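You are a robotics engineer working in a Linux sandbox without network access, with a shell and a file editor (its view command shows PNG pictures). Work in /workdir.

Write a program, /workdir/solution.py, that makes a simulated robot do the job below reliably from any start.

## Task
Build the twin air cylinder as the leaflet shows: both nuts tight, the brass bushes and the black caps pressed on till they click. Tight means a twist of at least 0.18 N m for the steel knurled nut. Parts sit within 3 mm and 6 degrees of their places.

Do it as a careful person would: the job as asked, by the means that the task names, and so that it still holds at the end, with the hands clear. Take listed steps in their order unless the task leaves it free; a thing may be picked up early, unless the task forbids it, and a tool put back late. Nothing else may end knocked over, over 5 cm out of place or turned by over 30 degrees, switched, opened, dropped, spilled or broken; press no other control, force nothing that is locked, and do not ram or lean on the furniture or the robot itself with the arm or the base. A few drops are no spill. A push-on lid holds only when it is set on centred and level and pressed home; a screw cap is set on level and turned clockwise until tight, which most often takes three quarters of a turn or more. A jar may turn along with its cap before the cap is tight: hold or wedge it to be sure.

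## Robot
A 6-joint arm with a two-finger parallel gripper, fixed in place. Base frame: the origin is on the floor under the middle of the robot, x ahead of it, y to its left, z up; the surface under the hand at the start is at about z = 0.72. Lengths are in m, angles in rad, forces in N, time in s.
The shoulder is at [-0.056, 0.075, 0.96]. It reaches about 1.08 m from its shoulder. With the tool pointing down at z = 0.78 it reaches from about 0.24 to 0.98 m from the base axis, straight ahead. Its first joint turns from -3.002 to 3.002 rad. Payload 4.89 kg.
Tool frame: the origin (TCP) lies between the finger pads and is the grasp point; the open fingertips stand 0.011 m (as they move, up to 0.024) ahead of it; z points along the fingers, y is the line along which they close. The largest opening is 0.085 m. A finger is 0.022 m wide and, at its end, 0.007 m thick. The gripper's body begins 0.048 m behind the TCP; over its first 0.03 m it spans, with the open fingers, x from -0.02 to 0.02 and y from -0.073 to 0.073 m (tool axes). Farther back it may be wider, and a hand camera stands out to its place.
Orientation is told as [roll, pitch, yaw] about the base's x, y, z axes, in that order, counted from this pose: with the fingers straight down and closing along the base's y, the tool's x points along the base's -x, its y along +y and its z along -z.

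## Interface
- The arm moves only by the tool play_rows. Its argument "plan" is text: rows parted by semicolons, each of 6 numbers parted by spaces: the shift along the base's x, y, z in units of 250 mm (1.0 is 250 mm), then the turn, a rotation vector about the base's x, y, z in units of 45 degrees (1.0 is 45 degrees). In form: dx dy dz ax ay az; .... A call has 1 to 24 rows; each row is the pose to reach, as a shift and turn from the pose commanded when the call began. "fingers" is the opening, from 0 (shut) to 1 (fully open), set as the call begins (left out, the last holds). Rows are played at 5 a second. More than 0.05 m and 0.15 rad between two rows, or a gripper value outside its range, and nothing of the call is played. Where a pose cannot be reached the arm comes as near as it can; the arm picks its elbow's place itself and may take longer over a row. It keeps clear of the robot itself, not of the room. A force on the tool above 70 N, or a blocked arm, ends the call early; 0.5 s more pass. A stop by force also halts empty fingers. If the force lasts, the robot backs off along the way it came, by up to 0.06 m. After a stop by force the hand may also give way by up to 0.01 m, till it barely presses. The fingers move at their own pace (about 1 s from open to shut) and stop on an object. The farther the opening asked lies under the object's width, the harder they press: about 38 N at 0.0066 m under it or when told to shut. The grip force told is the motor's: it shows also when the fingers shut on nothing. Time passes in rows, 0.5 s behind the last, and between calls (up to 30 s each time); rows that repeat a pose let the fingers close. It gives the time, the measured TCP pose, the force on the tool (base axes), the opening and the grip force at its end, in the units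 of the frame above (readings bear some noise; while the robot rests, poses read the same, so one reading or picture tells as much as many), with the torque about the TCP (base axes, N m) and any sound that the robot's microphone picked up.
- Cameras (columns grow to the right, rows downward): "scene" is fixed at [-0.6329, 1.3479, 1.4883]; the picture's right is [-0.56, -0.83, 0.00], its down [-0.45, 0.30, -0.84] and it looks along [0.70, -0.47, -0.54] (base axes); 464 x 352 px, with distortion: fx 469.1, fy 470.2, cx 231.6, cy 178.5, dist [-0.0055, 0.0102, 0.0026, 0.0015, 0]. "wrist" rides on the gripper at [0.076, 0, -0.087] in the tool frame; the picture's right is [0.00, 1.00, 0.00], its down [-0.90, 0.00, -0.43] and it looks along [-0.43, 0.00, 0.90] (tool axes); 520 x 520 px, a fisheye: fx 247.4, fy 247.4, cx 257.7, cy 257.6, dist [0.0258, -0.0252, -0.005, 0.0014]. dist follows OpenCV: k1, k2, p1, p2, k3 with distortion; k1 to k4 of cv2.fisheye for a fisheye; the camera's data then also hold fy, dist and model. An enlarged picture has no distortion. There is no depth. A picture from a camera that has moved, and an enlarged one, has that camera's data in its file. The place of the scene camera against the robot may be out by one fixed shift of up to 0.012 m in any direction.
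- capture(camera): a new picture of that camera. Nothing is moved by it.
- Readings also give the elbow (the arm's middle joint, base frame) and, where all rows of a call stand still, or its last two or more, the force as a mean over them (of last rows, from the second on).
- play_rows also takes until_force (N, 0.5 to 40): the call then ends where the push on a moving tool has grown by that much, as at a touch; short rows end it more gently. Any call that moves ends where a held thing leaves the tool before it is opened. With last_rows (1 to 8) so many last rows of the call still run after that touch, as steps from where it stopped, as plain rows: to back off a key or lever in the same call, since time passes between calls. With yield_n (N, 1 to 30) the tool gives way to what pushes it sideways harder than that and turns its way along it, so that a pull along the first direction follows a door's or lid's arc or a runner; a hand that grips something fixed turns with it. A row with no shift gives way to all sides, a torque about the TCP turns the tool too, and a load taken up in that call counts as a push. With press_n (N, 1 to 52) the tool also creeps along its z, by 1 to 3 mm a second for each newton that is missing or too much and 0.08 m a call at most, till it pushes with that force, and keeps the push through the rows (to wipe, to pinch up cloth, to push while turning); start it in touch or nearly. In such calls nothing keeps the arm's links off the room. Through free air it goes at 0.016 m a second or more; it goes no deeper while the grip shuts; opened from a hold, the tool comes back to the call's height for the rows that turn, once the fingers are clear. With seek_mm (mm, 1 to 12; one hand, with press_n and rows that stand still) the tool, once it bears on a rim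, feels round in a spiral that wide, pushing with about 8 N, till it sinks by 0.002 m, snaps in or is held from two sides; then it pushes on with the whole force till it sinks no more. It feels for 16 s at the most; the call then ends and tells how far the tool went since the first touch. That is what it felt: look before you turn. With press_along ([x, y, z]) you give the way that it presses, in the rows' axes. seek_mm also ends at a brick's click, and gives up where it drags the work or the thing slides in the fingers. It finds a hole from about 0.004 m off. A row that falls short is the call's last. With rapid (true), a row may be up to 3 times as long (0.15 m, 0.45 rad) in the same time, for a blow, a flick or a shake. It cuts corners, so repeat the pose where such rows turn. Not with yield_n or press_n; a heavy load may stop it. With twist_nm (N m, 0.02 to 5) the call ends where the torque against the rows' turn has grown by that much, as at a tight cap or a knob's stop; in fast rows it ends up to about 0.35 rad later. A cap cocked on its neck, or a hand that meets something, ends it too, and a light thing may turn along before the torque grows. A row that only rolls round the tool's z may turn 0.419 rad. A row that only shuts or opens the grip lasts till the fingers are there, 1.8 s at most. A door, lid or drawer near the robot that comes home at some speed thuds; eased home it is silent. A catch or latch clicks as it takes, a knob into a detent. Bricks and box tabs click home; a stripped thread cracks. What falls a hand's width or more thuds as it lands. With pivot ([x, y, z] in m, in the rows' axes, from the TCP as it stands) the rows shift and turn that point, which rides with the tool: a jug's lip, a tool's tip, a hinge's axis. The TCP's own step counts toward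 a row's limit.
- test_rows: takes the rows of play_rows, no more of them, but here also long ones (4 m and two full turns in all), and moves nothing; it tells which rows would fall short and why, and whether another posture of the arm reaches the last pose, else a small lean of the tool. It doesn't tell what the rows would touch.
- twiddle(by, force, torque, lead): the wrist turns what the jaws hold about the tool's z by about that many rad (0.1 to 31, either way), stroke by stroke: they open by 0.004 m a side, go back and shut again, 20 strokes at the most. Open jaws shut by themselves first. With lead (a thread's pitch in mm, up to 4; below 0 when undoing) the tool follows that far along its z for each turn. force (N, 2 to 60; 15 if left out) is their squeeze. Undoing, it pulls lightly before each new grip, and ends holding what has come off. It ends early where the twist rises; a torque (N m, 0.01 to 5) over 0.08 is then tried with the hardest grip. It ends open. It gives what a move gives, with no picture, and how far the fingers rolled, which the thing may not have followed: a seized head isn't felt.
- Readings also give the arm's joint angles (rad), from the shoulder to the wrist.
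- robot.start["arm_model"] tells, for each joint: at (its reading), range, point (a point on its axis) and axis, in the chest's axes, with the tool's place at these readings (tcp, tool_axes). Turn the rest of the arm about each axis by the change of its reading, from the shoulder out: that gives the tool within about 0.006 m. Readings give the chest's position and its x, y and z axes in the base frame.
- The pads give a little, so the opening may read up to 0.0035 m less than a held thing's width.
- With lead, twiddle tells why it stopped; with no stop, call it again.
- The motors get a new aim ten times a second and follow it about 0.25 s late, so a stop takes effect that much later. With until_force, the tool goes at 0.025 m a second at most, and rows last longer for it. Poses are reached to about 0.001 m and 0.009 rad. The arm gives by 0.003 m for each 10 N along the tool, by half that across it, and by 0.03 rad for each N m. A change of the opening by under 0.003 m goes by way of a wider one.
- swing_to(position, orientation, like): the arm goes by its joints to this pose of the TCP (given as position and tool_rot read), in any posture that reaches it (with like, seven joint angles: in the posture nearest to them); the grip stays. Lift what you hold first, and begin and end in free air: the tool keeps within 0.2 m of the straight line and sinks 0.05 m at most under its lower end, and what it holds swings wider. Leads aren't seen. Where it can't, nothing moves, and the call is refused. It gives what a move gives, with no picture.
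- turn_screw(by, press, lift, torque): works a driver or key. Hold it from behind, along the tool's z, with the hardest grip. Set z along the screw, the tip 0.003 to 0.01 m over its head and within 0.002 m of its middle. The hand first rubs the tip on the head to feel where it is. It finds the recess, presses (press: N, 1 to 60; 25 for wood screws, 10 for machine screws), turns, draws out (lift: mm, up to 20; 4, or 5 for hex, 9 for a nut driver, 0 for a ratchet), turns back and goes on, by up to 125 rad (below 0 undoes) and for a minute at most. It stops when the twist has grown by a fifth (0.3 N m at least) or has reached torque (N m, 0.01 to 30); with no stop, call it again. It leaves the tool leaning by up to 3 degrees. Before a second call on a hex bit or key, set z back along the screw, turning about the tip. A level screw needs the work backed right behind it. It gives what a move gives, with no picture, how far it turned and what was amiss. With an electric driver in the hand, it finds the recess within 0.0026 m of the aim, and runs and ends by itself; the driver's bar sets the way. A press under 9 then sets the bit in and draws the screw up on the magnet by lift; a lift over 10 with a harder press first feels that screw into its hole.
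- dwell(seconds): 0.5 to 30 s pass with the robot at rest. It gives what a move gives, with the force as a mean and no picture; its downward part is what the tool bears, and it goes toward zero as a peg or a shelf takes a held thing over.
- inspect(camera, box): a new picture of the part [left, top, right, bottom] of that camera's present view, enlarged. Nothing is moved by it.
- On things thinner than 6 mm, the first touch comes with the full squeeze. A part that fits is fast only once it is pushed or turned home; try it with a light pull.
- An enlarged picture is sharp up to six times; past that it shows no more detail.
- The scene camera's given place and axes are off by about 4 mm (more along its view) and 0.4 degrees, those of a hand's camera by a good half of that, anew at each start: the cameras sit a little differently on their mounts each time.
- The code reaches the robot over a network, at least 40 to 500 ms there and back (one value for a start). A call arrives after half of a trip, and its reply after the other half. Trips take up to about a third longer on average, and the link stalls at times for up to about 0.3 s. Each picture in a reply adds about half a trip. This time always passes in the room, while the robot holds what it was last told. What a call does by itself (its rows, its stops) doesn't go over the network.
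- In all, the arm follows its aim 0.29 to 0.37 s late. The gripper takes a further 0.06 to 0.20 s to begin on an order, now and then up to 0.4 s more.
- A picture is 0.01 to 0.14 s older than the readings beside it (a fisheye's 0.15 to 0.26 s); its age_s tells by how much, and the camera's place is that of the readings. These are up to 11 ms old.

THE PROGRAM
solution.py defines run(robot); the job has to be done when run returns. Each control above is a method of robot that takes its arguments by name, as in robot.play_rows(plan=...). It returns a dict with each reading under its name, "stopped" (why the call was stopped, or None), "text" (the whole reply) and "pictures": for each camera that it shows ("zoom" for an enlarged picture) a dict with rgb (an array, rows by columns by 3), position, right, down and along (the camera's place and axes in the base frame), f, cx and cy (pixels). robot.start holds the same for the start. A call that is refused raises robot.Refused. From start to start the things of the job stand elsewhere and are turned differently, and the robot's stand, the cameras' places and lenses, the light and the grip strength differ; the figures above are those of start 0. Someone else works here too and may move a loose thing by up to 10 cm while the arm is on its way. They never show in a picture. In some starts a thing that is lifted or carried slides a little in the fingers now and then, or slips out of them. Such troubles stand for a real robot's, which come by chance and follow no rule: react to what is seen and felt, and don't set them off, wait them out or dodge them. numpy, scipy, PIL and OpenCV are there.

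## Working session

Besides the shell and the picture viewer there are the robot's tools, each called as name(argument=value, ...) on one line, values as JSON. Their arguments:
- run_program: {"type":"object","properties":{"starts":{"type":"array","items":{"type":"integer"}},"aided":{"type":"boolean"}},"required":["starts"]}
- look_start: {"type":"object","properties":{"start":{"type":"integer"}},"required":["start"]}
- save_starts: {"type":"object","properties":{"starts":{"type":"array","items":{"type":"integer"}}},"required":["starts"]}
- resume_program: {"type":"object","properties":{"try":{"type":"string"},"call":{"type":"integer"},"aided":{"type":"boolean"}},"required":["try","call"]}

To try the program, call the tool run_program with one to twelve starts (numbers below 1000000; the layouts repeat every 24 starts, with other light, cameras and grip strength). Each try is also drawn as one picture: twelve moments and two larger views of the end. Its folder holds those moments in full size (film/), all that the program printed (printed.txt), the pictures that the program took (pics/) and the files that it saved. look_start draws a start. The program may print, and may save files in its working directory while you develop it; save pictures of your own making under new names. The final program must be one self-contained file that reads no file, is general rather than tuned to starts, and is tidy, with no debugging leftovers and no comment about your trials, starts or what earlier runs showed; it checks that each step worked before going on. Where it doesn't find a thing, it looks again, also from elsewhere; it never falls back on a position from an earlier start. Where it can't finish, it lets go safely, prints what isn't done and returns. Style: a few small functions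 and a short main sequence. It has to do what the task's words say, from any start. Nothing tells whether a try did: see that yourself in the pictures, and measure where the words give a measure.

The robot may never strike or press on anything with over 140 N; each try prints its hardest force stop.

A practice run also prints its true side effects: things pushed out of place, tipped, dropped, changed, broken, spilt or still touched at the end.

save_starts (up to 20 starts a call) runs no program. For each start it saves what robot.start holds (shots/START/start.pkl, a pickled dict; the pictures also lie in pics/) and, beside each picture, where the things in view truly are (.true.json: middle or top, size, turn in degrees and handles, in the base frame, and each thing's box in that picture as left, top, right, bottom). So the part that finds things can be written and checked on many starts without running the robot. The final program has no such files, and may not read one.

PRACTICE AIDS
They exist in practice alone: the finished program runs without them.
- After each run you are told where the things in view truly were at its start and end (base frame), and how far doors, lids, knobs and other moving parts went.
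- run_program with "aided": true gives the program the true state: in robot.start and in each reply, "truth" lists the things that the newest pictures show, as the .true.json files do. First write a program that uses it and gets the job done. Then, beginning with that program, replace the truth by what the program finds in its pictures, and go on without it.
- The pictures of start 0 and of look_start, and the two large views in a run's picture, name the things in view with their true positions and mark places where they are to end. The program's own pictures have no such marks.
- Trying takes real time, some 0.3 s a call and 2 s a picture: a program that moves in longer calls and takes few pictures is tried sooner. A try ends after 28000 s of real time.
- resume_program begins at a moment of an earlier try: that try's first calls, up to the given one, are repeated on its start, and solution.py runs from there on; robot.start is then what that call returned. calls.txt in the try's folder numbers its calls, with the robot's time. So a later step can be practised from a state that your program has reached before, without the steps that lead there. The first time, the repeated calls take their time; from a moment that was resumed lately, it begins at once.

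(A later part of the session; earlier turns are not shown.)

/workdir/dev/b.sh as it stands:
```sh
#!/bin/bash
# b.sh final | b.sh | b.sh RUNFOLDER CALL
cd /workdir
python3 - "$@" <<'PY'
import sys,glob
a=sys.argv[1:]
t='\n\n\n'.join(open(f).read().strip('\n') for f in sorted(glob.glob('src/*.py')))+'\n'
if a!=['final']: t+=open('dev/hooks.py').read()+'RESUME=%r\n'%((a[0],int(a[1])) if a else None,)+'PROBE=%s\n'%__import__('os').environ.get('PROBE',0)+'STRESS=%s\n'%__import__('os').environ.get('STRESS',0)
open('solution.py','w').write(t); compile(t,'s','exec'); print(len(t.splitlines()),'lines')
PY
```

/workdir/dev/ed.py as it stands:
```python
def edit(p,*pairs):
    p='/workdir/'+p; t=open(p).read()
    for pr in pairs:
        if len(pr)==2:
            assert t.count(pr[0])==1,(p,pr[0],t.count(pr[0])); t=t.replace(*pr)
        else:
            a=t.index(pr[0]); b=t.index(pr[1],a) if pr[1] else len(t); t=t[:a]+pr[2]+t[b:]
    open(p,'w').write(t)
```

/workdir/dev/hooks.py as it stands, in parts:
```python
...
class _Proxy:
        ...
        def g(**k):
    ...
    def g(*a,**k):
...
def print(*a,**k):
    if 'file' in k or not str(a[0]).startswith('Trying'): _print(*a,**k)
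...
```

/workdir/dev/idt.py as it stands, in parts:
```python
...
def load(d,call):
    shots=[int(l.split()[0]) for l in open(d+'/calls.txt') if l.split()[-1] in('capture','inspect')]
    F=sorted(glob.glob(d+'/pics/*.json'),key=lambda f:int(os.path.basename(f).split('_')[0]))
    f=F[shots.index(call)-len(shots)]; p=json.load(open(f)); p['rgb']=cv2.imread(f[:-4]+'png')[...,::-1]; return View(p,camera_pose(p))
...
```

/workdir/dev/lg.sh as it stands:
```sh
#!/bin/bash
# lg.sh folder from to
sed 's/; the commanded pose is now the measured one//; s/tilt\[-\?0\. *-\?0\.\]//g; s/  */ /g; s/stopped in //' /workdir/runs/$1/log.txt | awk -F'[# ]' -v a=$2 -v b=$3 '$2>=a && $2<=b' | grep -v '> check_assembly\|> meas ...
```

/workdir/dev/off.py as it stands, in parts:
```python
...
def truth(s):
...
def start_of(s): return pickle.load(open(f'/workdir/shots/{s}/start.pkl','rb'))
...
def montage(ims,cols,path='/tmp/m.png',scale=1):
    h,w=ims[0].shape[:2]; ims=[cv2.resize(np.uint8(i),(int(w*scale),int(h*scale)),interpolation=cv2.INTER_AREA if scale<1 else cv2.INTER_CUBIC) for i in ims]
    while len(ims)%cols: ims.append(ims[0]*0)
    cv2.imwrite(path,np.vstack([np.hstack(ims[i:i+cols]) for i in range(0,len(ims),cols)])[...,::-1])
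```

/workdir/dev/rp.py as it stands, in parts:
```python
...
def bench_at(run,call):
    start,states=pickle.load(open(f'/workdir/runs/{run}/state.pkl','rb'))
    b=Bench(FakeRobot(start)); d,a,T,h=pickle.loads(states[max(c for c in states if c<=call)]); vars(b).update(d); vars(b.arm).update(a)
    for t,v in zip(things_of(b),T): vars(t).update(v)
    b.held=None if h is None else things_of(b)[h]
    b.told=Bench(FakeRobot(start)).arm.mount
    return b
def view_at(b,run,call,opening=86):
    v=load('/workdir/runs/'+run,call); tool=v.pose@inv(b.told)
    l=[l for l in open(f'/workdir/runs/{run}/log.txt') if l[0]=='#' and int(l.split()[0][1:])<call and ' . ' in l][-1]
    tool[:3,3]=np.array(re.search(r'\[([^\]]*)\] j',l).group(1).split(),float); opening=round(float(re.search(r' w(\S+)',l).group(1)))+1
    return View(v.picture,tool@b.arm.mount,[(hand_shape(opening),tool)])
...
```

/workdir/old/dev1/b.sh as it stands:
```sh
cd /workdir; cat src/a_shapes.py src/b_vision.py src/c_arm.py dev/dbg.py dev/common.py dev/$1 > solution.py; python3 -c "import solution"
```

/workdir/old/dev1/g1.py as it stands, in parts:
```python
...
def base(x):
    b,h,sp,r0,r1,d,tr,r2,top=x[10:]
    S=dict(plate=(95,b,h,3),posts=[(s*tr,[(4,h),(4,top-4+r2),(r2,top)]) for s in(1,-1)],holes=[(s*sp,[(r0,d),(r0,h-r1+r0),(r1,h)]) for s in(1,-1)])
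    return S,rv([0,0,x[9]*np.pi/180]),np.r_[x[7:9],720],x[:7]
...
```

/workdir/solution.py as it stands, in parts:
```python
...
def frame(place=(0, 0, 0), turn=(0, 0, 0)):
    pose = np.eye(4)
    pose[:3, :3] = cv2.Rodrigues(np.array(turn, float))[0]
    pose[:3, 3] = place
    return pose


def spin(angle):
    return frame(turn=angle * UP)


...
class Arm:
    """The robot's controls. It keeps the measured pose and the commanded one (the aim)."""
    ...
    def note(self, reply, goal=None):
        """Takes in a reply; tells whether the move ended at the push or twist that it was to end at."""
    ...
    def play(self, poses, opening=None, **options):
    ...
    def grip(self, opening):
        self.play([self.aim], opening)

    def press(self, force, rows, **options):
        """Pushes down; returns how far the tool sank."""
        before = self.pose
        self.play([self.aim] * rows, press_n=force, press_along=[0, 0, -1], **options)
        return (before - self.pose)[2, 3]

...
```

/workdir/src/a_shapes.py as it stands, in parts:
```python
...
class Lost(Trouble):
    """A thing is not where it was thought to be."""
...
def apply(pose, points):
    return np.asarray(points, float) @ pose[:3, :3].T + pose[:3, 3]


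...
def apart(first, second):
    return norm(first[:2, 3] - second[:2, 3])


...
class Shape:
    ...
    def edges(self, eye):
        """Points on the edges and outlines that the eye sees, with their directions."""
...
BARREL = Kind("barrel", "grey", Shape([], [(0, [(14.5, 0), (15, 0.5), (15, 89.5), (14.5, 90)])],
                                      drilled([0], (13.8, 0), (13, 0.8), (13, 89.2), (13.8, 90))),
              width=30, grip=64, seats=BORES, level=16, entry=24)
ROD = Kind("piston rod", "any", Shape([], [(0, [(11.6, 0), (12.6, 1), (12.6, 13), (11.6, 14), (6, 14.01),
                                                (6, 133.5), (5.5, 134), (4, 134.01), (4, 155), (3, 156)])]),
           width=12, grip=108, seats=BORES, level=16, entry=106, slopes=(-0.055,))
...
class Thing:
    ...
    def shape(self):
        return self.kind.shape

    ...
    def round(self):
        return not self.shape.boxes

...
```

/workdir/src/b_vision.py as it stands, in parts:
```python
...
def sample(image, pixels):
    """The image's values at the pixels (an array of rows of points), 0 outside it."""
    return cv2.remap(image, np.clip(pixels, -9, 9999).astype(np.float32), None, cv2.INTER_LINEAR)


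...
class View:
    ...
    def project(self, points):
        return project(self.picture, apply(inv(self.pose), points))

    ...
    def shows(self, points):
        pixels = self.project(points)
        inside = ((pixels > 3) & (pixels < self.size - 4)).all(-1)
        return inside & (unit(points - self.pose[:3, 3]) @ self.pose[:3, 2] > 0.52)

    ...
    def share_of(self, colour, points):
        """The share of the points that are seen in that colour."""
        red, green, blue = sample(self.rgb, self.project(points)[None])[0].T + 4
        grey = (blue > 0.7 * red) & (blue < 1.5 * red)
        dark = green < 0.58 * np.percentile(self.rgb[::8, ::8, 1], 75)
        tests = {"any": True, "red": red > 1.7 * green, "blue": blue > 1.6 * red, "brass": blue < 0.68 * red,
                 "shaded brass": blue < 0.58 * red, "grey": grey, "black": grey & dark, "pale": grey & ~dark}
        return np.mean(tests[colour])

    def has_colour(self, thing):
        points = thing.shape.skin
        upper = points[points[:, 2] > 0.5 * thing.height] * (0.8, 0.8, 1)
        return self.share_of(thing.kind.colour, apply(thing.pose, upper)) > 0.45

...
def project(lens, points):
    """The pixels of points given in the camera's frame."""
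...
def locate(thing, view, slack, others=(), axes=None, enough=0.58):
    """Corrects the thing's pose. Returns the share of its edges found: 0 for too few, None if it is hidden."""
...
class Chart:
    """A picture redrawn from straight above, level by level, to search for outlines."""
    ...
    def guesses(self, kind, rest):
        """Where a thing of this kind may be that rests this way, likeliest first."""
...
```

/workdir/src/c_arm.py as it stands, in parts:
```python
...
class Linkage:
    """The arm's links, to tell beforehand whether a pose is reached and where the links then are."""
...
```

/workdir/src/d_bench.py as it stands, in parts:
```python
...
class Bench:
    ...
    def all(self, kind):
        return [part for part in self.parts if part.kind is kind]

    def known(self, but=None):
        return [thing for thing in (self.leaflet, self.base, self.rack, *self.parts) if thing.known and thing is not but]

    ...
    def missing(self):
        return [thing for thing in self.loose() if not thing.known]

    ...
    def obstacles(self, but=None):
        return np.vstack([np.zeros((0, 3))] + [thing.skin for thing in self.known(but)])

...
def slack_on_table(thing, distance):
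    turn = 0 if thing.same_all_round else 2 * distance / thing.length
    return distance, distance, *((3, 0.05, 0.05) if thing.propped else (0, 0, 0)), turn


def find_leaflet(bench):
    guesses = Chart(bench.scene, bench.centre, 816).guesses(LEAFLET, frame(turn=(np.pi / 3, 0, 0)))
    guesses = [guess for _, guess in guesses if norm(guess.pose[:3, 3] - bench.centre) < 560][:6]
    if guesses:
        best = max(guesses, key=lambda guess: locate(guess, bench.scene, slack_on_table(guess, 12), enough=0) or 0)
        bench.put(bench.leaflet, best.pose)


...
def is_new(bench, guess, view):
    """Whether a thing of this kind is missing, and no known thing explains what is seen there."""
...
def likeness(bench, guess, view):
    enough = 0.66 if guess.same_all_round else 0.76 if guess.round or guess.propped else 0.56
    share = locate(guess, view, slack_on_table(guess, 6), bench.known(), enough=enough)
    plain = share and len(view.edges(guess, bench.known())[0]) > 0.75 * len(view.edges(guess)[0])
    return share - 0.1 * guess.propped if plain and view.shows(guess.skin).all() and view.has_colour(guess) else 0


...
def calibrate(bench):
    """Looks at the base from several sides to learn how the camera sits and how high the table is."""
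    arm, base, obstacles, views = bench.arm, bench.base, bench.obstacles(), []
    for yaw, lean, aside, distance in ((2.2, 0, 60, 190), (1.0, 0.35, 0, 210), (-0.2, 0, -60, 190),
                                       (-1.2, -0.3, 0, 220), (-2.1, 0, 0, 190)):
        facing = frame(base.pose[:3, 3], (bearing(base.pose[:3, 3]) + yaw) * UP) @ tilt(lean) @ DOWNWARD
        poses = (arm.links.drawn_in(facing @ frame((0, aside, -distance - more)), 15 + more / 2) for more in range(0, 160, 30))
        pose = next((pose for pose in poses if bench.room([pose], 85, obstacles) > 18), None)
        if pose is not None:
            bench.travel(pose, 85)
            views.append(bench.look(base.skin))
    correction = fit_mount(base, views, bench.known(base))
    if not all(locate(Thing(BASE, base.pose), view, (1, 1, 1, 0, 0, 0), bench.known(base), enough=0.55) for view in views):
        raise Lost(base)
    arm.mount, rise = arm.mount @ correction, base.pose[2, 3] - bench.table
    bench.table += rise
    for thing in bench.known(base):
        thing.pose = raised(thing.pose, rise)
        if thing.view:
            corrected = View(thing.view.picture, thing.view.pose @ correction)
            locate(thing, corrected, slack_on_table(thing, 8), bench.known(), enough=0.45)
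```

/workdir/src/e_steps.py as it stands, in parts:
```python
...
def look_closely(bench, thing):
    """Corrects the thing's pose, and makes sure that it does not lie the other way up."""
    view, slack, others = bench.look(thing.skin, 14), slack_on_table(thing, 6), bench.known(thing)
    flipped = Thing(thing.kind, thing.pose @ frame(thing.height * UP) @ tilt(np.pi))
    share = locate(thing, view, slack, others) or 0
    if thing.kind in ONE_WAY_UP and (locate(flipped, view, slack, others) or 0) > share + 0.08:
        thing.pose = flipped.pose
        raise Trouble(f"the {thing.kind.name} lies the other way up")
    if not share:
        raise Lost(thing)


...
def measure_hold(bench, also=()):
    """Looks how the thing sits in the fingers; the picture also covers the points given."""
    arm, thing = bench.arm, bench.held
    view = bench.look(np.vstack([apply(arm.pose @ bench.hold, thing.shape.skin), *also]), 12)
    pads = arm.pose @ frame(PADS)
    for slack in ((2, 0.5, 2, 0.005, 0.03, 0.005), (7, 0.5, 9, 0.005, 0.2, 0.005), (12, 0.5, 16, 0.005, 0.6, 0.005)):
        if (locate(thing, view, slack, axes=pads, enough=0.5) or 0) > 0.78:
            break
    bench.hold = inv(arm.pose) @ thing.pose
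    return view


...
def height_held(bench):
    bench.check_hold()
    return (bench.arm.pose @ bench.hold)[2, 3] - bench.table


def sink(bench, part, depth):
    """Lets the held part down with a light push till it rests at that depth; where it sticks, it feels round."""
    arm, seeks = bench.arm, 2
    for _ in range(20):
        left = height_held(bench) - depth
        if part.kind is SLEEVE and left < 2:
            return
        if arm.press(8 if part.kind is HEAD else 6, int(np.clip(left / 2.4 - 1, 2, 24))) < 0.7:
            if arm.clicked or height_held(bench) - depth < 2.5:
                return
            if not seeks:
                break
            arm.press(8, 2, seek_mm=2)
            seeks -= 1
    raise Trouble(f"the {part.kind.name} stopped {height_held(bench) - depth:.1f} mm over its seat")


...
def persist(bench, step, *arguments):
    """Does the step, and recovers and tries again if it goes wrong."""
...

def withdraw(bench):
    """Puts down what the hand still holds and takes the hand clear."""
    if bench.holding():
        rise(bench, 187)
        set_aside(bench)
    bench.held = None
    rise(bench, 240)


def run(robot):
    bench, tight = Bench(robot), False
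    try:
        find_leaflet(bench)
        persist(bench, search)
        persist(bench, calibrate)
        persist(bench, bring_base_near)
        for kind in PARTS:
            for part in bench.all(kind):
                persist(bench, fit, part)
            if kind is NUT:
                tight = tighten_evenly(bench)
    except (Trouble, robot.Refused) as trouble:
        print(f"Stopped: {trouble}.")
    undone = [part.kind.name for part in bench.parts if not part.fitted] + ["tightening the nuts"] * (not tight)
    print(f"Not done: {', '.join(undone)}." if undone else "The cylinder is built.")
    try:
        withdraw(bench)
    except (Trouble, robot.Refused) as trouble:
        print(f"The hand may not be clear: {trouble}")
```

```bash
cd /workdir && cat > /tmp/e.py <<'E'
exec(open('/workdir/dev/ed.py').read())
edit('src/d_bench.py',
("""    enough = 0.66 if guess.same_all_round else 0.76 if guess.round or guess.propped else 0.56
""","""    lying = guess.propped or (guess.round and not guess.same_all_round)
    enough = 0.76 if lying else 0.66 if guess.length < 40 else 0.56
"""),
("""    arm, base, obstacles, views = bench.arm, bench.base, bench.obstacles(), []
""","""    arm, base, obstacles, views = bench.arm, bench.base, bench.obstacles(), []
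    if not base.known:
        raise Lost(base, "has not been found")
"""))
edit('src/e_steps.py',
("    share = locate(thing, view, slack, others) or 0\n","    share = locate(thing, view, slack, others, enough=0.5 if thing.kind is BARREL else 0.58) or 0\n"),
("""def withdraw(bench):""",'''def survey(bench):
    """Finds the things and calibrates the camera, then looks again for any that were missed."""
    find_leaflet(bench)
    with suppress(NotFound):
        persist(bench, search)
    persist(bench, calibrate)
    if bench.missing():
        persist(bench, search)


def withdraw(bench):'''),
("""        find_leaflet(bench)
        persist(bench, search)
        persist(bench, calibrate)
""","""        survey(bench)
"""))
E
python3 /tmp/e.py; for r in runs/02[056]_* runs/023*; do n=$(sed '/STEP calibrate/q' $r/log.txt | grep -c '> scan'); [ $n -gt 5 ] && echo $r $n $(sed '/STEP calibrate/q' $r/log.txt | grep '> adopt' | tail -2 | sed 's/  */ /g'); done; for r in runs/026_*; do echo "== $r $(grep FIRM $r/log.txt | awk '{print $4}' | tr '\n' ' ') snaps $(grep -c snap $r/log.txt)"; grep TROUBLE $r/log.txt | sed 's/  */ /g; s/; the comm.*//; s/stopped in //'; done
```

```text
runs/020_start36 6 #26 t52 > adopt bush #30 t59 > adopt bush
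runs/025_start59 8 #33 t53 > adopt barrel #41 t68 > adopt barrel
runs/026_start60 17 #23 t41 > adopt bush #46 t93 > adopt barrel
runs/026_start61 16 #30 t52 > adopt cap #57 t147 > adopt bush
runs/026_start63 9 #26 t48 > adopt bush #38 t83 > adopt barrel
runs/026_start65 15 #25 t51 > adopt yoke #63 t158 > adopt cap
runs/026_start67 10 #27 t44 > adopt barrel #41 t73 > adopt bush
runs/023_start43 10 #25 t42 > adopt barrel #39 t70 > adopt bush
== runs/026_start60  snaps 0
== runs/026_start61 0.29 0.31 0.24  snaps 4
#483 t972 TROUBLE the bush is not in the fingers
#529 t1085 TROUBLE row 7: the held thing left the tool
== runs/026_start62 0.34 0.34 0.36  snaps 4
#195 t428 TROUBLE row 14: the held thing left the tool
#255 t630 TROUBLE the head stopped 3.6 mm over its seat
#347 t820 TROUBLE the nut is not in the fingers
== runs/026_start63 0.33 0.33 0.40  snaps 4
#132 t278 TROUBLE the piston rod is not where it should be
#275 t566 TROUBLE the nut is not in the fingers
#292 t617 TROUBLE row 19: the held thing left the tool
== runs/026_start64 0.28 0.28 0.32  snaps 4
#98 t196 TROUBLE the piston rod is not where it should be
#191 t404 TROUBLE the nut is not in the fingers
#535 t1006 TROUBLE row 9: the held thing left the tool
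== runs/026_start65 0.27 0.33 0.33  snaps 4
#209 t438 TROUBLE the head is not in the fingers
#254 t575 TROUBLE the head stopped 3.4 mm over its seat
#352 t753 TROUBLE row 9: the held thing left the tool
== runs/026_start66 0.30 0.31 0.27  snaps 4
== runs/026_start67 0.34 0.33 0.34  snaps 4
== runs/026_start68 0.33 0.33 0.43  snaps 4
#248 t532 TROUBLE row 7: the held thing left the tool
== runs/026_start69 0.34 0.33 0.41  snaps 4
#172 t356 TROUBLE row 24: the held thing left the tool
== runs/026_start70 0.37 0.34 0.33  snaps 4
#219 t508 TROUBLE the nut is not in the fingers
#429 t950 TROUBLE row 7: the held thing left the tool
== runs/026_start71 0.34 0.33 0.44  snaps 4
#440 t885 TROUBLE row 8: the held thing left the tool
```

```bash
cd /workdir && cat > /tmp/t.py <<'E'
exec(open('/workdir/dev/rp.py').read())
out=[]
for s in range(24):
    L=Linkage(start_of(s)); out.append(max(norm(t.middle-L.shoulder) for t in truth(s)))
print(np.round(out),L.reach,L.shoulder)
for run in ('026_start65','026_start61'): print(bench_at(run,0).arm.links.shoulder)
E
python3 /tmp/t.py; sed '/STEP calibrate/q' runs/026_start65/log.txt | grep 'likeness cap' | sed 's/  */ /g'| cut -c1-130;  sed '/STEP calibrate/q' runs/026_start61/log.txt | grep 'likeness bush\|leaflet' | sed 's/  */ /g'| cut -c1-130; dev/lg.sh 026_start62 238 268 150
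```

```text
[ 959.  971.  936. 1054.  982. 1063.  891. 1047.  990.  951.  975. 1029.  985.  988. 1040.  946.  941. 1080.  932.  884. 1051.  961.  993.  892.] 1058.9569269893127 [ 60.   -0.1 960. ]
[ 60.1   0.  960. ]
[ 60.   0. 960.]
#15 t30 see likeness cap 0.96 [702.9 272.5 720. ] tilt[0. 0.] yaw0.0 d [-1.4 -0.2 0. ] True f011
#51 t85 see likeness cap 0.50 [ 97.7 483.9 731. ] tilt[-930. 368.] yaw158.4 d [-1.9 -5.9 0. ] True f016
#51 t85 see likeness cap 0.51 [104. 514.8 731. ] tilt[-970. 242.] yaw166.0 d [0.3 5.2 0. ] True f017
#52 t85 see likeness cap 0.50 [-150.6 439.9 737.8] tilt[524. 607.] yaw49.2 d [ 2.6 -5.5 0. ] True f018
#58 t122 see likeness cap 0.55 [715.9 501.6 755. ] tilt[450. 893.] yaw63.2 d [4.2 1.3 0. ] False f019
#58 t122 see likeness cap 0.54 [715.9 501.6 755. ] tilt[451. 893.] yaw63.2 d [-2.6 3.8 0. ] False f020
#59 t122 see likeness cap 0.51 [665.9 436.3 731. ] tilt[-867. 498.] yaw150.2 d [-1.3 -4.1 0. ] False f021
#63 t158 see likeness cap 0.53 [1075.2 253.1 737.8] tilt[-524. 607.] yaw130.8 d [-7.5 1.8 0. ] False f022
#63 t158 see likeness cap 0.94 [1081.2 249.4 720. ] tilt[0. 0.] yaw0.0 d [ 6.7 -5.6 0. ] True f023
#0 t0 > find_leaflet
#0 t0 see <lambda> leaflet 0.67 [813.3 713.1 720. ] tilt[-668. -551.] yaw-50.5 d [-5.6 6. 0. ] 
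#0 t0 see <lambda> leaflet 0.18 [ 45.2 540.1 720. ] tilt[-789. -357.] yaw-65.6 d [-11.7 19. 0. ] 
#0 t0 see <lambda> leaflet 0.21 [-18.9 676.7 720. ] tilt[-711. -494.] yaw-55.2 d [-3.8 -0.4 0. ] 
#0 t0 see <lambda> leaflet 0.16 [ 24.6 584.6 720. ] tilt[-758. -419.] yaw-61.0 d [-2.3 9.6 0. ] 
#0 t0 see <lambda> leaflet 0.22 [553.8 744.2 720. ] tilt[-833. 235.] yaw-105.8 d [ 4.9 13.1 0. ] 
#0 t0 see <lambda> leaflet 0.24 [891. 813.6 720. ] tilt[ 830. -248.] yaw73.3 d [ 0.1 -13.5 0. ] 
#28 t52 see likeness bush 0.94 [754. 487.5 720. ] tilt[0. 0.] yaw0.0 d [-3.2 -0.3 0. ] True f018
#57 t147 see likeness bush 0.93 [617.5 366.3 720. ] tilt[0. 0.] yaw0.0 d [ 1.6 -0.4 0. ] True f021
#238 . play 16 {fingers: 0.659} [607.5 335.7 783.2] j-1.23 F [-0.2, -0.5, 0.8] w56.0 
#239 see pick_up head 0.92 [607.5 335.9 719.8] yaw-90.1 d [-0.2 0.4 0. ] f094
#239 see pick_up head 0.49 [607.5 336. 739.8] yaw90.0 d [-0.2 0.5 0. ] f095
#240 . swin 1 [607.6 335.8 769. ] j-1.23 F [-0.1, 0.1, 0.1] w56.0 
#241 . play 3 [607.6 335.8 769.2] j-1.23 F [0.05, 0.03, 0.03] w56.0 
#242 . play 5 {until_force: 7} [606.8 335.6 745.6] j-1.23 F [0.0, -0.1, -0.1] w56.0 
#243 . play 1 {fingers: 0.0} [607. 335.6 745.8] j-1.23 F [-0.12, 0.03, 0.13] w41.9 
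#243 grasp [607.7 335.5 745.9]  open56 via None
#244 . play 3 [607.7 335.7 783.1] j-1.23 F [-0.1, 0.4, -3.5] w41.9 
#244 > line_up head 101
#245 . play 13 [448.5 504.5 953. ] j-1.40 F [-0.7, 0.61, -3.77] w41.9 
#246 see check_assembly base 0.89 [448.8 504.8 719.8] yaw121.1 d [-0.2 -0.1 0. ] f096
#247 see measure_hold head 0.89 [448.4 504.8 927.1] tilt[7. 0.] yaw-59.5 d [0.1 0.1 0.1] f097
#247 hold [ 0.3 -0.1 -25.9] tilt[-2. -3.] yaw-180.0
#248 . play 2 [448.1 504.5 927.3] j-1.41 F [0.6, -0.1, -3.2] w41.9 
#249 . swin 1 [448.5 504.8 921.6] j-1.41 F [0.4, -0.3, -3.8] w41.9 
#249 > sink head 101
#250 . play 24 {press_n: 8} [448.8 504.6 850.4] j-1.41 F [-0.03, -0.03, -2.68] w41.9 
#251 . play 2 {press_n: 8} [448.9 504.7 850.4] j-1.41 F [-1.16, -1.53, 4.87] w41.9 
#252 . play 2 {press_n: 8, seek_mm: 2} [448.8 504.7 850.2] j-1.42 F [2.07, -0.32, 4.25] w41.9 
#253 . play 2 {press_n: 8} [448.9 504.8 850.2] j-1.42 F [-0.47, -1.24, 4.38] w41.9 
#254 . play 2 {press_n: 8, seek_mm: 2} [448.9 504.9 850.2] j-1.42 F [0.72, -1.49, 4.28] w41.9 
#255 . play 2 {press_n: 8} [449.3 505.2 850.3] j-1.41 F [-2.12, -4.13, 5.0] w41.9 
#255 TROUBLE the head stopped 3.6 mm over its seat
#255 > recover
#256 . play 9 [450.1 505.9 932.8] j-1.41 F [0.8, -1.2, -5.7] w41.9 
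#256 > search
#256 > set_aside
#256 > put_down
#257 . play 14 [608.4 335.8 773.2] j-1.49 F [-0.9, -0.4, -2.9] w41.9 
#258 see measure_hold head 0.94 [608.7 336.2 743.6] tilt[-5. -2.] yaw-75.1 d [ 0. 0. -3.7] f098
#258 hold [ 0.3 -0.1 -29.6] tilt[-1. -5.] yaw179.9
#259 . play 1 [608.2 336. 766.7] j-1.49 F [0.6, 0.6, -3.5] w41.9 
#260 . play 7 {press_n: 5} [607.7 336.1 753.2] j-1.49 F [0.0, 0.06, -3.94] w41.9 
#261 . play 3 {press_n: 5} [607.9 335.8 749.3] j-1.49 F [-0.03, -0.01, -2.11] w41.9 
#262 . play 3 {press_n: 5} [607.9 335.8 749.3] j-1.49 F [0.05, -0.02, 0.85] w41.9 
#262 > let_go 35.0
#263 . play 1 {fingers: 0.6} [607.7 335.8 749.3] j-1.49 F [-0.01, 0.12, -0.39] w51.0 
#264 . play 3 [608.4 336.2 781.3] j-1.49 F [-0.3, 0.3, -0.2] w51.0 
#264 > fit head
#264 > pick_up head
#264 grasp [607.7 335.5 745.9]  open56 via None
#265 . play 10 {fingers: 0.659} [607.9 336.1 781.8] j-1.49 F [-0.2, 0.1, -0.1] w55.5 
#266 see pick_up head 0.92 [607.9 336.3 719.8] yaw-75.1 d [0.2 0.8 0. ] f099
#266 see pick_up head 0.49 [607.8 336.5 739.8] tilt[ 0. -0.] yaw90.0 d [0.1 1. 0. ] f100
#267 . swin 1 [608.1 335.7 768.6] j-1.49 F [-0.2, -0.1, 0.5] w55.5 
#268 . play 3 [608.1 335.7 768.8] j-1.49 F [0.08, 0.07, -0.1] w55.5 
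```

```bash
cd /workdir && grep -h 'TROUBLE.*stopped [0-9]' runs/0{19,20,23,25,26}*/log.txt | sed 's/  */ /g'; for r in runs/0{20,23,25,26}*; do awk '/> sink/{k=$5;n=0} /seek_mm/{print FILENAME, k}' $r/log.txt; done | uniq -c; dev/lg.sh 026_start65 245 256 150; dev/lg.sh 026_start65 272 282 150;  dev/lg.sh 026_start62 273 283 150
```

```text
#50 t128 TROUBLE the barrel stopped 2.8 mm over its seat
#116 t322 TROUBLE the piston rod stopped 46.0 mm over its seat
#255 t630 TROUBLE the head stopped 3.6 mm over its seat
#254 t575 TROUBLE the head stopped 3.4 mm over its seat
      1 runs/020_start41/log.txt head
      2 runs/023_start49/log.txt piston
      2 runs/023_start53/log.txt barrel-26
      2 runs/023_start53/log.txt piston
      2 runs/026_start62/log.txt head
      2 runs/026_start65/log.txt head
      1 runs/026_start69/log.txt head
#245 see check_assembly base 0.90 [697.6 416.3 720.2] yaw61.8 d [ 0.2 -0.2 0. ] f089
#246 see measure_hold head 0.91 [697.5 417.4 927.7] tilt[ 3. -2.] yaw61.7 d [ 0.1 0.3 -0.1] f090
#246 hold [ -0.2 -0. -25.6] tilt[1. 1.] yaw-179.9
#247 . play 2 [697.6 416.3 926.5] j2.47 F [-0.1, -0.1, -4.0] w41.9 
#248 . swin 1 [697.8 416.4 922.2] j2.47 F [0.1, -0.7, -4.1] w41.9 
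#248 > sink head 101
#249 . play 24 {press_n: 8} [697.7 416.2 850.5] j2.47 F [-0.19, -0.06, -2.6] w41.9 
#250 . play 2 {press_n: 8} [697.7 416.2 850.5] j2.47 F [-2.2, -0.87, 4.08] w41.9 
#251 . play 2 {press_n: 8, seek_mm: 2} [697.9 416.4 850.4] j2.48 F [-2.61, 0.36, 4.16] w41.9 
#252 . play 2 {press_n: 8} [698.2 416.9 850.3] j2.47 F [-1.63, -3.14, 4.45] w41.9 
#253 . play 2 {press_n: 8, seek_mm: 2} [697.1 415.2 850.3] j2.46 F [-1.04, -0.58, 4.15] w41.9 row 2: it sank and bears again, or is held from two side
#254 . play 2 {press_n: 8} [697.2 415.3 850.2] j2.46 F [-1.14, -0.8, 3.51] w41.9 
#254 TROUBLE the head stopped 3.4 mm over its seat
#254 > recover
#255 . play 9 [696.5 415.7 929.3] j2.46 F [-0.5, 0.3, -4.9] w41.9 
#255 > search
#255 > set_aside
#255 > put_down
#256 . play 14 [855.6 324.9 776.7] j2.33 F [0.3, -0.1, -4.3] w41.9 
#272 see check_assembly base 0.87 [697.2 415.4 720.2] yaw62.0 d [-0.4 -0.9 0. ] f094
#273 see measure_hold head 0.92 [695.7 415.8 926.5] tilt[-1. -3.] yaw61.8 d [-0. 0.1 0.1] f095
#273 hold [ 0.3 -0. -25.9] tilt[0. 2.] yaw180.0
#274 . play 2 [697.3 415. 926.6] j2.46 F [-0.3, -0.6, -4.0] w41.9 
#275 . swin 1 [697.4 415.9 922.2] j2.46 F [-0.1, -0.5, -4.2] w41.9 
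#275 > sink head 101
#276 . play 24 {press_n: 8} [697.5 416. 847. ] j2.46 F [-0.01, -0.11, -2.72] w41.9 
#277 . play 2 {press_n: 8} [697.5 416. 847. ] j2.46 F [-2.27, -1.0, 5.15] w41.9 
#277 > let_go 182
#278 . play 1 {fingers: 0.6} [697.5 416. 847.1] j2.46 F [-0.3, -0.27, -0.57] w50.9 
#279 . play 6 [696.4 416.2 927.1] j2.46 F [0.2, 0.1, 0.0] w50.9 
#279 > look_on_guide head
#280 . play 1 [696.5 416.2 926.9] j2.46 F [-0.02, -0.22, 0.01] w50.9 
#281 see look_on_guide head 0.89 [697.6 416.2 821.1] yaw61.8 d [ 0.4 0.8 -0.1] f096
#281 see look_on_guide head 0.85 [697.6 416.2 821.1] yaw61.8 d [ 0.4 0.8 -6.5] f097
#281 see look_on_guide head 0.84 [697.6 416.2 821.2] yaw61.8 d [ 0.4 0.8 -12.9] f098
#281 == STEP fit nut cpu212
#281 > fit nut-76
#281 > pick_up nut-76
#281 grasp [614.9 200.6 749.7]  open42 via None
#282 . play 13 {fingers: 0.494} [615.5 201. 782.4] j2.47 F [0.1, 0.0, -0.9] w42.0 
#273 see check_assembly base 0.89 [448.3 504.8 719.8] yaw121.5 d [-0.4 0. 0. ] f101
#274 see measure_hold head 0.91 [448.7 503.9 926.7] tilt[7. 1.] yaw-59.1 d [ 0.2 -0.1 -0.2] f102
#274 hold [ 0.3 -0.1 -26.4] tilt[ 0. -4.] yaw179.9
#275 . play 2 [448. 503.6 927.2] j-1.42 F [0.5, 0.0, -4.2] w42.1 
#276 . swin 1 [447.9 504.4 921.8] j-1.42 F [0.7, -0.2, -3.7] w42.1 
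#276 > sink head 101
#277 . play 24 {press_n: 8} [448.6 504.7 851.3] j-1.42 F [0.3, 0.17, -3.7] w42.1 
#278 . play 2 {press_n: 8} [448.7 504.9 847.3] j-1.41 F [0.23, -0.07, -0.23] w42.1 
#279 . play 2 {press_n: 8} [448.8 505.1 847.2] j-1.41 F [0.56, 0.43, 3.37] w42.1 
#279 > let_go 182
#280 . play 1 {fingers: 0.6} [448.8 505. 847.3] j-1.41 F [0.07, 0.21, -0.51] w50.7 
#281 . play 6 [448.2 504.5 926. ] j-1.41 F [-0.3, 1.2, -1.3] w50.7 
#281 > look_on_guide head
#282 . play 1 [448.3 504.6 925.8] j-1.41 F [-0.01, -0.27, -0.06] w50.7 
#283 see look_on_guide head 0.85 [448.8 505.4 820.3] yaw121.4 d [ 0.4 0.6 -0.6] f103
#283 see look_on_guide head 0.87 [448.8 505.4 820.3] yaw121.4 d [ 0.4 0.6 -7. ] f104
#283 see look_on_guide head 0.83 [448.8 505.4 820.3] yaw121.4 d [ 0.4 0.6 -13.5] f105
#283 == STEP fit nut cpu139
#283 > fit nut-76
#283 > pick_up nut-76
#283 grasp [759.3 583.7 749.3]  open42 via None
```

```bash
cd /workdir && cat > dev/miss.py <<'E'
exec(open('/workdir/dev/rp.py').read())
run,kind,x,y=sys.argv[1],KN[sys.argv[2]],float(sys.argv[3]),float(sys.argv[4])
L=open(f'/workdir/runs/{run}/log.txt').read().splitlines()
c0=[int(l.split()[0][1:]) for l in L if 'STEP calibrate' in l][0]
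b=bench_at(run,c0); t=min(b.all(kind),key=lambda t:norm(t.pose[:2,3]-(x,y))); t.known=False; ims=[]
for c in [int(l.split()[0][1:])+1 for l in L if '> scan' in l]:
    if c>c0: break
    w=view_at(b,run,c)
    if not w.shows(t.skin).all(): print(c,'not shown'); continue
    G=[(s,g) for s,g in Chart(w,np.r_[w.pose[:2,3],b.table],408).guesses(kind,np.eye(4)) if apart(g.pose,t.pose)<25]
    print(c,'dist %.0f'%apart(w.pose,t.pose),[('%.2f'%s,'%.0f'%apart(g.pose,t.pose),bool(w.has_colour(g)),bool(is_new(b,g,w))) for s,g in G])
    u=w.project(t.middle); ims.append(cv2.resize(cv2.getRectSubPix(np.ascontiguousarray(w.picture['rgb']),(60,60),tuple(map(float,u))),None,fx=4,fy=4,interpolation=cv2.INTER_CUBIC))
montage(ims,6)
E
python3 dev/miss.py 026_start65 cap 1085 249; python3 dev/miss.py 026_start61 bush 619 367
```

```text
2 not shown
5 not shown
12 not shown
19 dist 332 [('0.73', '12', True, True)]
24 dist 354 [('0.78', '14', True, True)]
31 not shown
35 dist 445 []
39 dist 487 []
43 not shown
46 not shown
48 not shown
50 not shown
54 not shown
57 not shown
62 dist 330 [('0.75', '14', True, True)]
3 not shown
5 not shown
11 not shown
25 dist 96 [('0.83', '2', False, True)]
32 dist 168 [('0.69', '4', False, True)]
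35 not shown
37 dist 76 [('0.89', '1', False, True)]
39 dist 151 [('0.69', '5', False, True)]
41 not shown
43 not shown
45 not shown
47 not shown
49 not shown
51 not shown
53 not shown
56 dist 192 [('0.62', '2', True, True)]
```

```bash
cd /workdir && cat > /tmp/t.py <<'E'
exec(open('/workdir/dev/rp.py').read())
R=collections.defaultdict(list)
for d in sorted(glob.glob('/workdir/runs/02[0356]*')+glob.glob('/workdir/runs/019*')):
    run=d.split('/')[-1]
    L=open(d+'/log.txt').read().splitlines()
    c0=[int(l.split()[0][1:]) for l in L if 'STEP calibrate' in l]
    if not c0: continue
    try: b=bench_at(run,c0[0])
    except Exception as e: continue
    C=collections.defaultdict(list)
    for c in [int(l.split()[0][1:])+1 for l in L if '> scan' in l][:5]:
        if c>c0[0]: break
        w=view_at(b,run,c); ref=np.percentile(w.rgb[::8,::8,1],75)
        for t in b.parts:
            if t.known and t.kind is not ROD and w.shows(t.skin).all() and apart(t.pose,w.pose)<250 and len(w.edges(t,b.known())[0])>.95*len(w.edges(t)[0]):
                P=t.shape.skin; U=P[P[:,2]>.5*t.height]*(.8,.8,1); r,g,bl=sample(w.rgb,w.project(apply(t.pose,U))[None])[0].T+4
                C[t.kind.name].append((np.median(bl/r),np.median(r/g),np.median(g/ref),w.has_colour(t)))
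        r,g,bl=np.median(w.rgb[150:250,150:270].reshape(-1,3),axis=0)+4; C['table'].append((bl/r,r/g,g/ref,1))
    for k in C: R[k].append((*np.median(C[k],axis=0)[:3],np.mean(np.array(C[k])[:,3]),int(d.split('start')[1])))
for k in R:
    A=np.array(R[k]); print(k,len(A),'b/r',np.percentile(A[:,0],(0,5,50,95,100)),'r/g',np.percentile(A[:,1],(0,50,100)),'g',np.percentile(A[:,2],(0,5,50,95,100)),'worst',[(int(a[4]),round(float(a[3]),2)) for a in A[np.argsort(A[:,3])[:3]]])
E
python3 /tmp/t.py
```

```text
nut 55 b/r [0.93 0.95 1.01 1.09 1.16] r/g [0.89 0.98 1.02] g [1.08 1.09 1.18 1.33 1.39] worst [(25, 1.0), (26, 1.0), (31, 1.0)]
cap 55 b/r [0.78 0.81 1.   1.09 1.17] r/g [0.87 0.94 1.05] g [0.26 0.29 0.36 0.41 0.45] worst [(47, 0.75), (44, 0.75), (25, 1.0)]
table 55 b/r [0.78 0.79 0.91 0.97 1.03] r/g [0.9  0.97 1.06] g [0.89 0.93 0.96 1.04 1.1 ] worst [(25, 1.0), (26, 1.0), (31, 1.0)]
bush 55 b/r [0.38 0.42 0.54 0.76 0.8 ] r/g [1.01 1.06 1.19] g [0.8  0.92 1.06 1.19 1.3 ] worst [(43, 0.0), (67, 0.0), (26, 0.2)]
head 47 b/r [1.92 2.19 2.59 3.17 3.36] r/g [0.52 0.61 0.73] g [0.56 0.59 0.68 0.78 0.85] worst [(25, 1.0), (26, 1.0), (31, 1.0)]
yoke 50 b/r [0.29 0.33 0.4  0.5  0.53] r/g [1.82 2.34 2.89] g [0.37 0.39 0.48 0.59 0.61] worst [(45, 0.5), (65, 0.5), (33, 1.0)]
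barrel 55 b/r [0.87 0.9  1.06 1.14 1.25] r/g [0.82 0.91 1.01] g [0.53 0.54 0.65 0.73 0.74] worst [(25, 1.0), (26, 1.0), (31, 1.0)]
sleeve 54 b/r [0.84 0.87 0.97 1.01 1.03] r/g [0.94 0.97 1.05] g [0.95 0.97 1.09 1.16 1.17] worst [(26, 1.0), (31, 1.0), (33, 1.0)]
```

```bash
cd /workdir && cat > /tmp/e.py <<'E'
exec(open('/workdir/dev/ed.py').read())
edit('src/b_vision.py',
("        grey = (blue > 0.7","        return np.mean(tests",'''        grey = (blue > 0.62 * red) & (blue < 1.5 * red)
        dark = green < 0.58 * np.percentile(self.rgb[::8, ::8, 1], 75)
        tests = {"any": True, "red": red > 1.45 * green, "blue": blue > 1.55 * red,
                 "brass": blue < 0.86 * red, "shaded brass": blue < 0.58 * red,
                 "grey": grey, "black": grey & dark, "pale": grey & ~dark & (blue > 0.72 * red)}
'''))
edit('src/d_bench.py',
("""    share = locate(guess, view, slack_on_table(guess, 6), bench.known(), enough=enough)
""","""    slack = slack_on_table(guess, 6 + 0.03 * apart(guess.pose, view.pose) * guess.same_all_round)
    share = locate(guess, view, slack, bench.known(), enough=enough)
"""))
E
python3 /tmp/e.py; dev/b.sh final; cat >> solution.py <<'E'

def run(robot):
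    import pickle
    now=robot.start
    class P:
        start=pickle.load(open('/workdir/runs/026_start62/state.pkl','rb'))[0]
        def __getattr__(s,n): return getattr(robot,n)
    arm=Arm(P()); arm.note(now)
    def say(t): print(t,arm.pose[:3,3].round(1),arm.force)
    say('start')
    arm.play([arm.aim@spin(a) for a in (0.015,0.015,-0.015,-0.015,0,0)],press_n=8); say('yaw wiggle')
    arm.play([arm.aim@frame(turn=(a,0,0)) for a in (0.015,0.015,-0.015,-0.015,0,0)],press_n=8); say('x wiggle')
    arm.play([arm.aim@frame(turn=(0,a,0)) for a in (0.015,0.015,-0.015,-0.015,0,0)],press_n=8); say('y wiggle')
    arm.press(16,5); say('16')
    arm.press(2,10); arm.grip(50); arm.grip(0); arm.press(8,4); say('regrip')
E
```

```text
1598 lines
```

resume_program(try="026_start62", call=251)

```text
start 62: the program ran to its end; ended at 611 s after 8 calls; force stops 0; side effects: twin head is still touched; picture: runs/027_start62/film.png
truly, at the start (base frame, m): cylinder base middle [0.457, 0.51, 0.785], turned 121.0 degrees; blue cylinder head middle [0.973, 0.442, 0.73], turned -100.0 degrees; red yoke middle [1.029, 0.264, 0.726], turned -81.0 degrees; cylinder barrel middle [0.398, 0.791, 0.765], turned 161.0 degrees; piston rod middle [0.541, 0.732, 0.803], turned -45.0 degrees; white stop sleeve middle [0.469, 0.811, 0.735], turned 49.0 degrees; cylinder barrel middle [0.722, 0.629, 0.765], turned -21.0 degrees; piston rod middle [0.59, 0.682, 0.803], turned -45.0 degrees; white stop sleeve middle [0.395, 0.647, 0.735], turned -146.0 degrees; steel knurled nut middle [0.578, 0.56, 0.73], turned 56.0 degrees; brass guide bush middle [0.686, 0.206, 0.732], turned 64.0 degrees; black buffer cap middle [0.697, 0.554, 0.729], turned 111.0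 degrees; steel knurled nut middle [0.76, 0.583, 0.73], turned 121.0 degrees; brass guide bush middle [0.744, 0.376, 0.732], turned 0.0 degrees; black buffer cap middle [0.659, 0.498, 0.729], turned 71.0 degrees
truly, at the end (base frame, m): cylinder base middle [0.457, 0.51, 0.785], turned 121.0 degrees; blue cylinder head middle [0.449, 0.505, 0.831], turned -59.0 degrees; red yoke middle [1.029, 0.264, 0.726], turned -81.0 degrees; cylinder barrel middle [0.436, 0.528, 0.781], turned 146.0 degrees; piston rod middle [0.436, 0.528, 0.814], turned -45.0 degrees; cylinder barrel middle [0.462, 0.483, 0.781], turned -6.0 degrees; piston rod middle [0.462, 0.483, 0.814], turned -44.0 degrees; steel knurled nut middle [0.578, 0.56, 0.73], turned 56.0 degrees; brass guide bush middle [0.686, 0.206, 0.732], turned 64.0 degrees; black buffer cap middle [0.697, 0.554, 0.729], turned 111.0 degrees; steel knurled nut middle [0.76, 0.583, 0.73], turned 121.0 degrees; black buffer cap middle [0.659, 0.498, 0.729], turned 71.0 degrees
start [448.9 504.9 850.6] [-0.98 -1.91  5.26]
yaw wiggle [449.1 505.1 850.5] [0.8 0.  3.8]
x wiggle [448.8 504.8 850.6] [-0.7  0.3  3.4]
y wiggle [448.8 504.9 850.5] [ 0.2 -1.   3.8]
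16 [449.1 505.1 850.5] [-1.78 -2.35 11.42]
regrip [448.8 504.9 849.5] [-1.2  -1.28  7.64]
```

```bash
cd /workdir && cat > /tmp/e.py <<'E'
exec(open('/workdir/dev/ed.py').read())
edit('src/e_steps.py',
("locate(thing, view, slack, axes=pads, enough=0.5)","locate(thing, view, slack, bench.known(), pads, enough=0.5)"),
("""            if arm.clicked or height_held(bench) - depth < 2.5:
""","""            if 2.5 < left < 15 and not arm.clicked:
                measure_hold(bench)         # it may have slid in the fingers
            if arm.clicked or height_held(bench) - depth < 2.5:
"""))
E
python3 /tmp/e.py; for r in 61 62 63 64 65 70; do grep -B4 'TROUBLE.*not in the fingers' runs/026_start$r/log.txt | grep ' \. \|TROU' | sed 's/  */ /g' | cut -c1-130; done; grep -h -B3 'TROUBLE.*rod is not where' runs/026_start6[34]/log.txt runs/025_start48/log.txt| grep -v '!' | sed 's/  */ /g' | cut -c1-150
```

```text
#482 t971 . play 1 {'fingers': 0.0} [617.5 366.1 758.3] j-0.67 F [-0.07, -0.04, 0.21] Tz 0.02 w24.7 
#483 t972 . play 3 [618.2 366.2 789.1] j-0.67 F [0.4, -0.1, 0.6] Tz -0.03 w0.1 
#483 t972 TROUBLE the bush is not in the fingers
#346 t819 . play 1 {'fingers': 0.0} [577.8 560. 749.1] j1.70 F [-0.05, 0.04, -0.2] Tz -0.02 w27.9 
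#347 t820 . play 3 [577.6 559.6 785.3] j1.70 F [0.3, -0.1, 0.0] Tz -0.02 w4.3 
#347 t820 TROUBLE the nut is not in the fingers
#274 t564 . play 1 {'fingers': 0.0} [720.3 615.4 750. ] j2.70 F [-0.11, 0.04, -0.05] Tz 0.0 w27.4 
#275 t566 . play 3 [721.7 616.7 785.7] j2.70 F [-0.4, -0.7, -0.1] Tz 0.0 w0.2 
#275 t566 TROUBLE the nut is not in the fingers
#190 t403 . play 1 {'fingers': 0.0} [879. 2.1 749.9] j-0.95 F [-0.28, 0.06, 0.2] Tz 0.02 w27.0 
#191 t404 . play 3 [878.2 2.2 786.3] j-0.95 F [-1.2, -1.0, -0.2] Tz -0.03 w14.7 
#191 t404 TROUBLE the nut is not in the fingers
#208 t436 . play 5 {'until_force': 7} [1014.6 414.8 751.7] j2.40 F [0.1, 0.1, 0.2] Tz 0.02 w79.7 
#209 t438 . play 1 {'fingers': 0.0} [1015.4 414.6 758.6] j2.40 F [0.18, -0.16, 5.82] Tz 0.23 w46.3 
#209 t438 TROUBLE the head is not in the fingers
#218 t507 . play 1 {'fingers': 0.0} [653.8 399.6 749.7] j0.93 F [0.03, -0.07, 0.16] Tz 0.0 w26.9 
#219 t508 . play 3 [652.5 399. 786.1] j0.93 F [0.0, 0.9, -0.6] Tz 0.01 w0.4 
#219 t508 TROUBLE the nut is not in the fingers
#132 t278 see look_on_guide piston rod 0.87 [485.3 359.8 738.8] tilt[0. 0.] yaw48.3 d [ 0.9 0.9 -4.3] f060
#132 t278 see look_on_guide piston rod 0.69 [485.6 360.3 742.9] tilt[0. 0.] yaw48.3 d [ 1.1 1.4 -7.1] f061
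#132 t278 TROUBLE the piston rod is not where it should be
--
#98 t196 see look_on_guide piston rod 0.88 [754.4 387. 738.2] tilt[0. 0.] yaw72.7 d [-0. 1. 1.9] f048
#98 t196 see look_on_guide piston rod 0.88 [754.4 387.5 739.2] tilt[0. 0.] yaw72.7 d [ 0. 1.5 -4. ] f049
#98 t196 TROUBLE the piston rod is not where it should be
--
#107 t232 see look_on_guide piston rod 0.80 [400.1 774.2 738.5] tilt[0. 0.] yaw137.4 d [-2. 1.6 2.5] f052
#107 t232 see look_on_guide piston rod 0.77 [399.7 774.6 739.4] tilt[0. 0.] yaw137.4 d [-2.4 1.9 -3.5] f053
#107 t232 TROUBLE the piston rod is not where it should be
```

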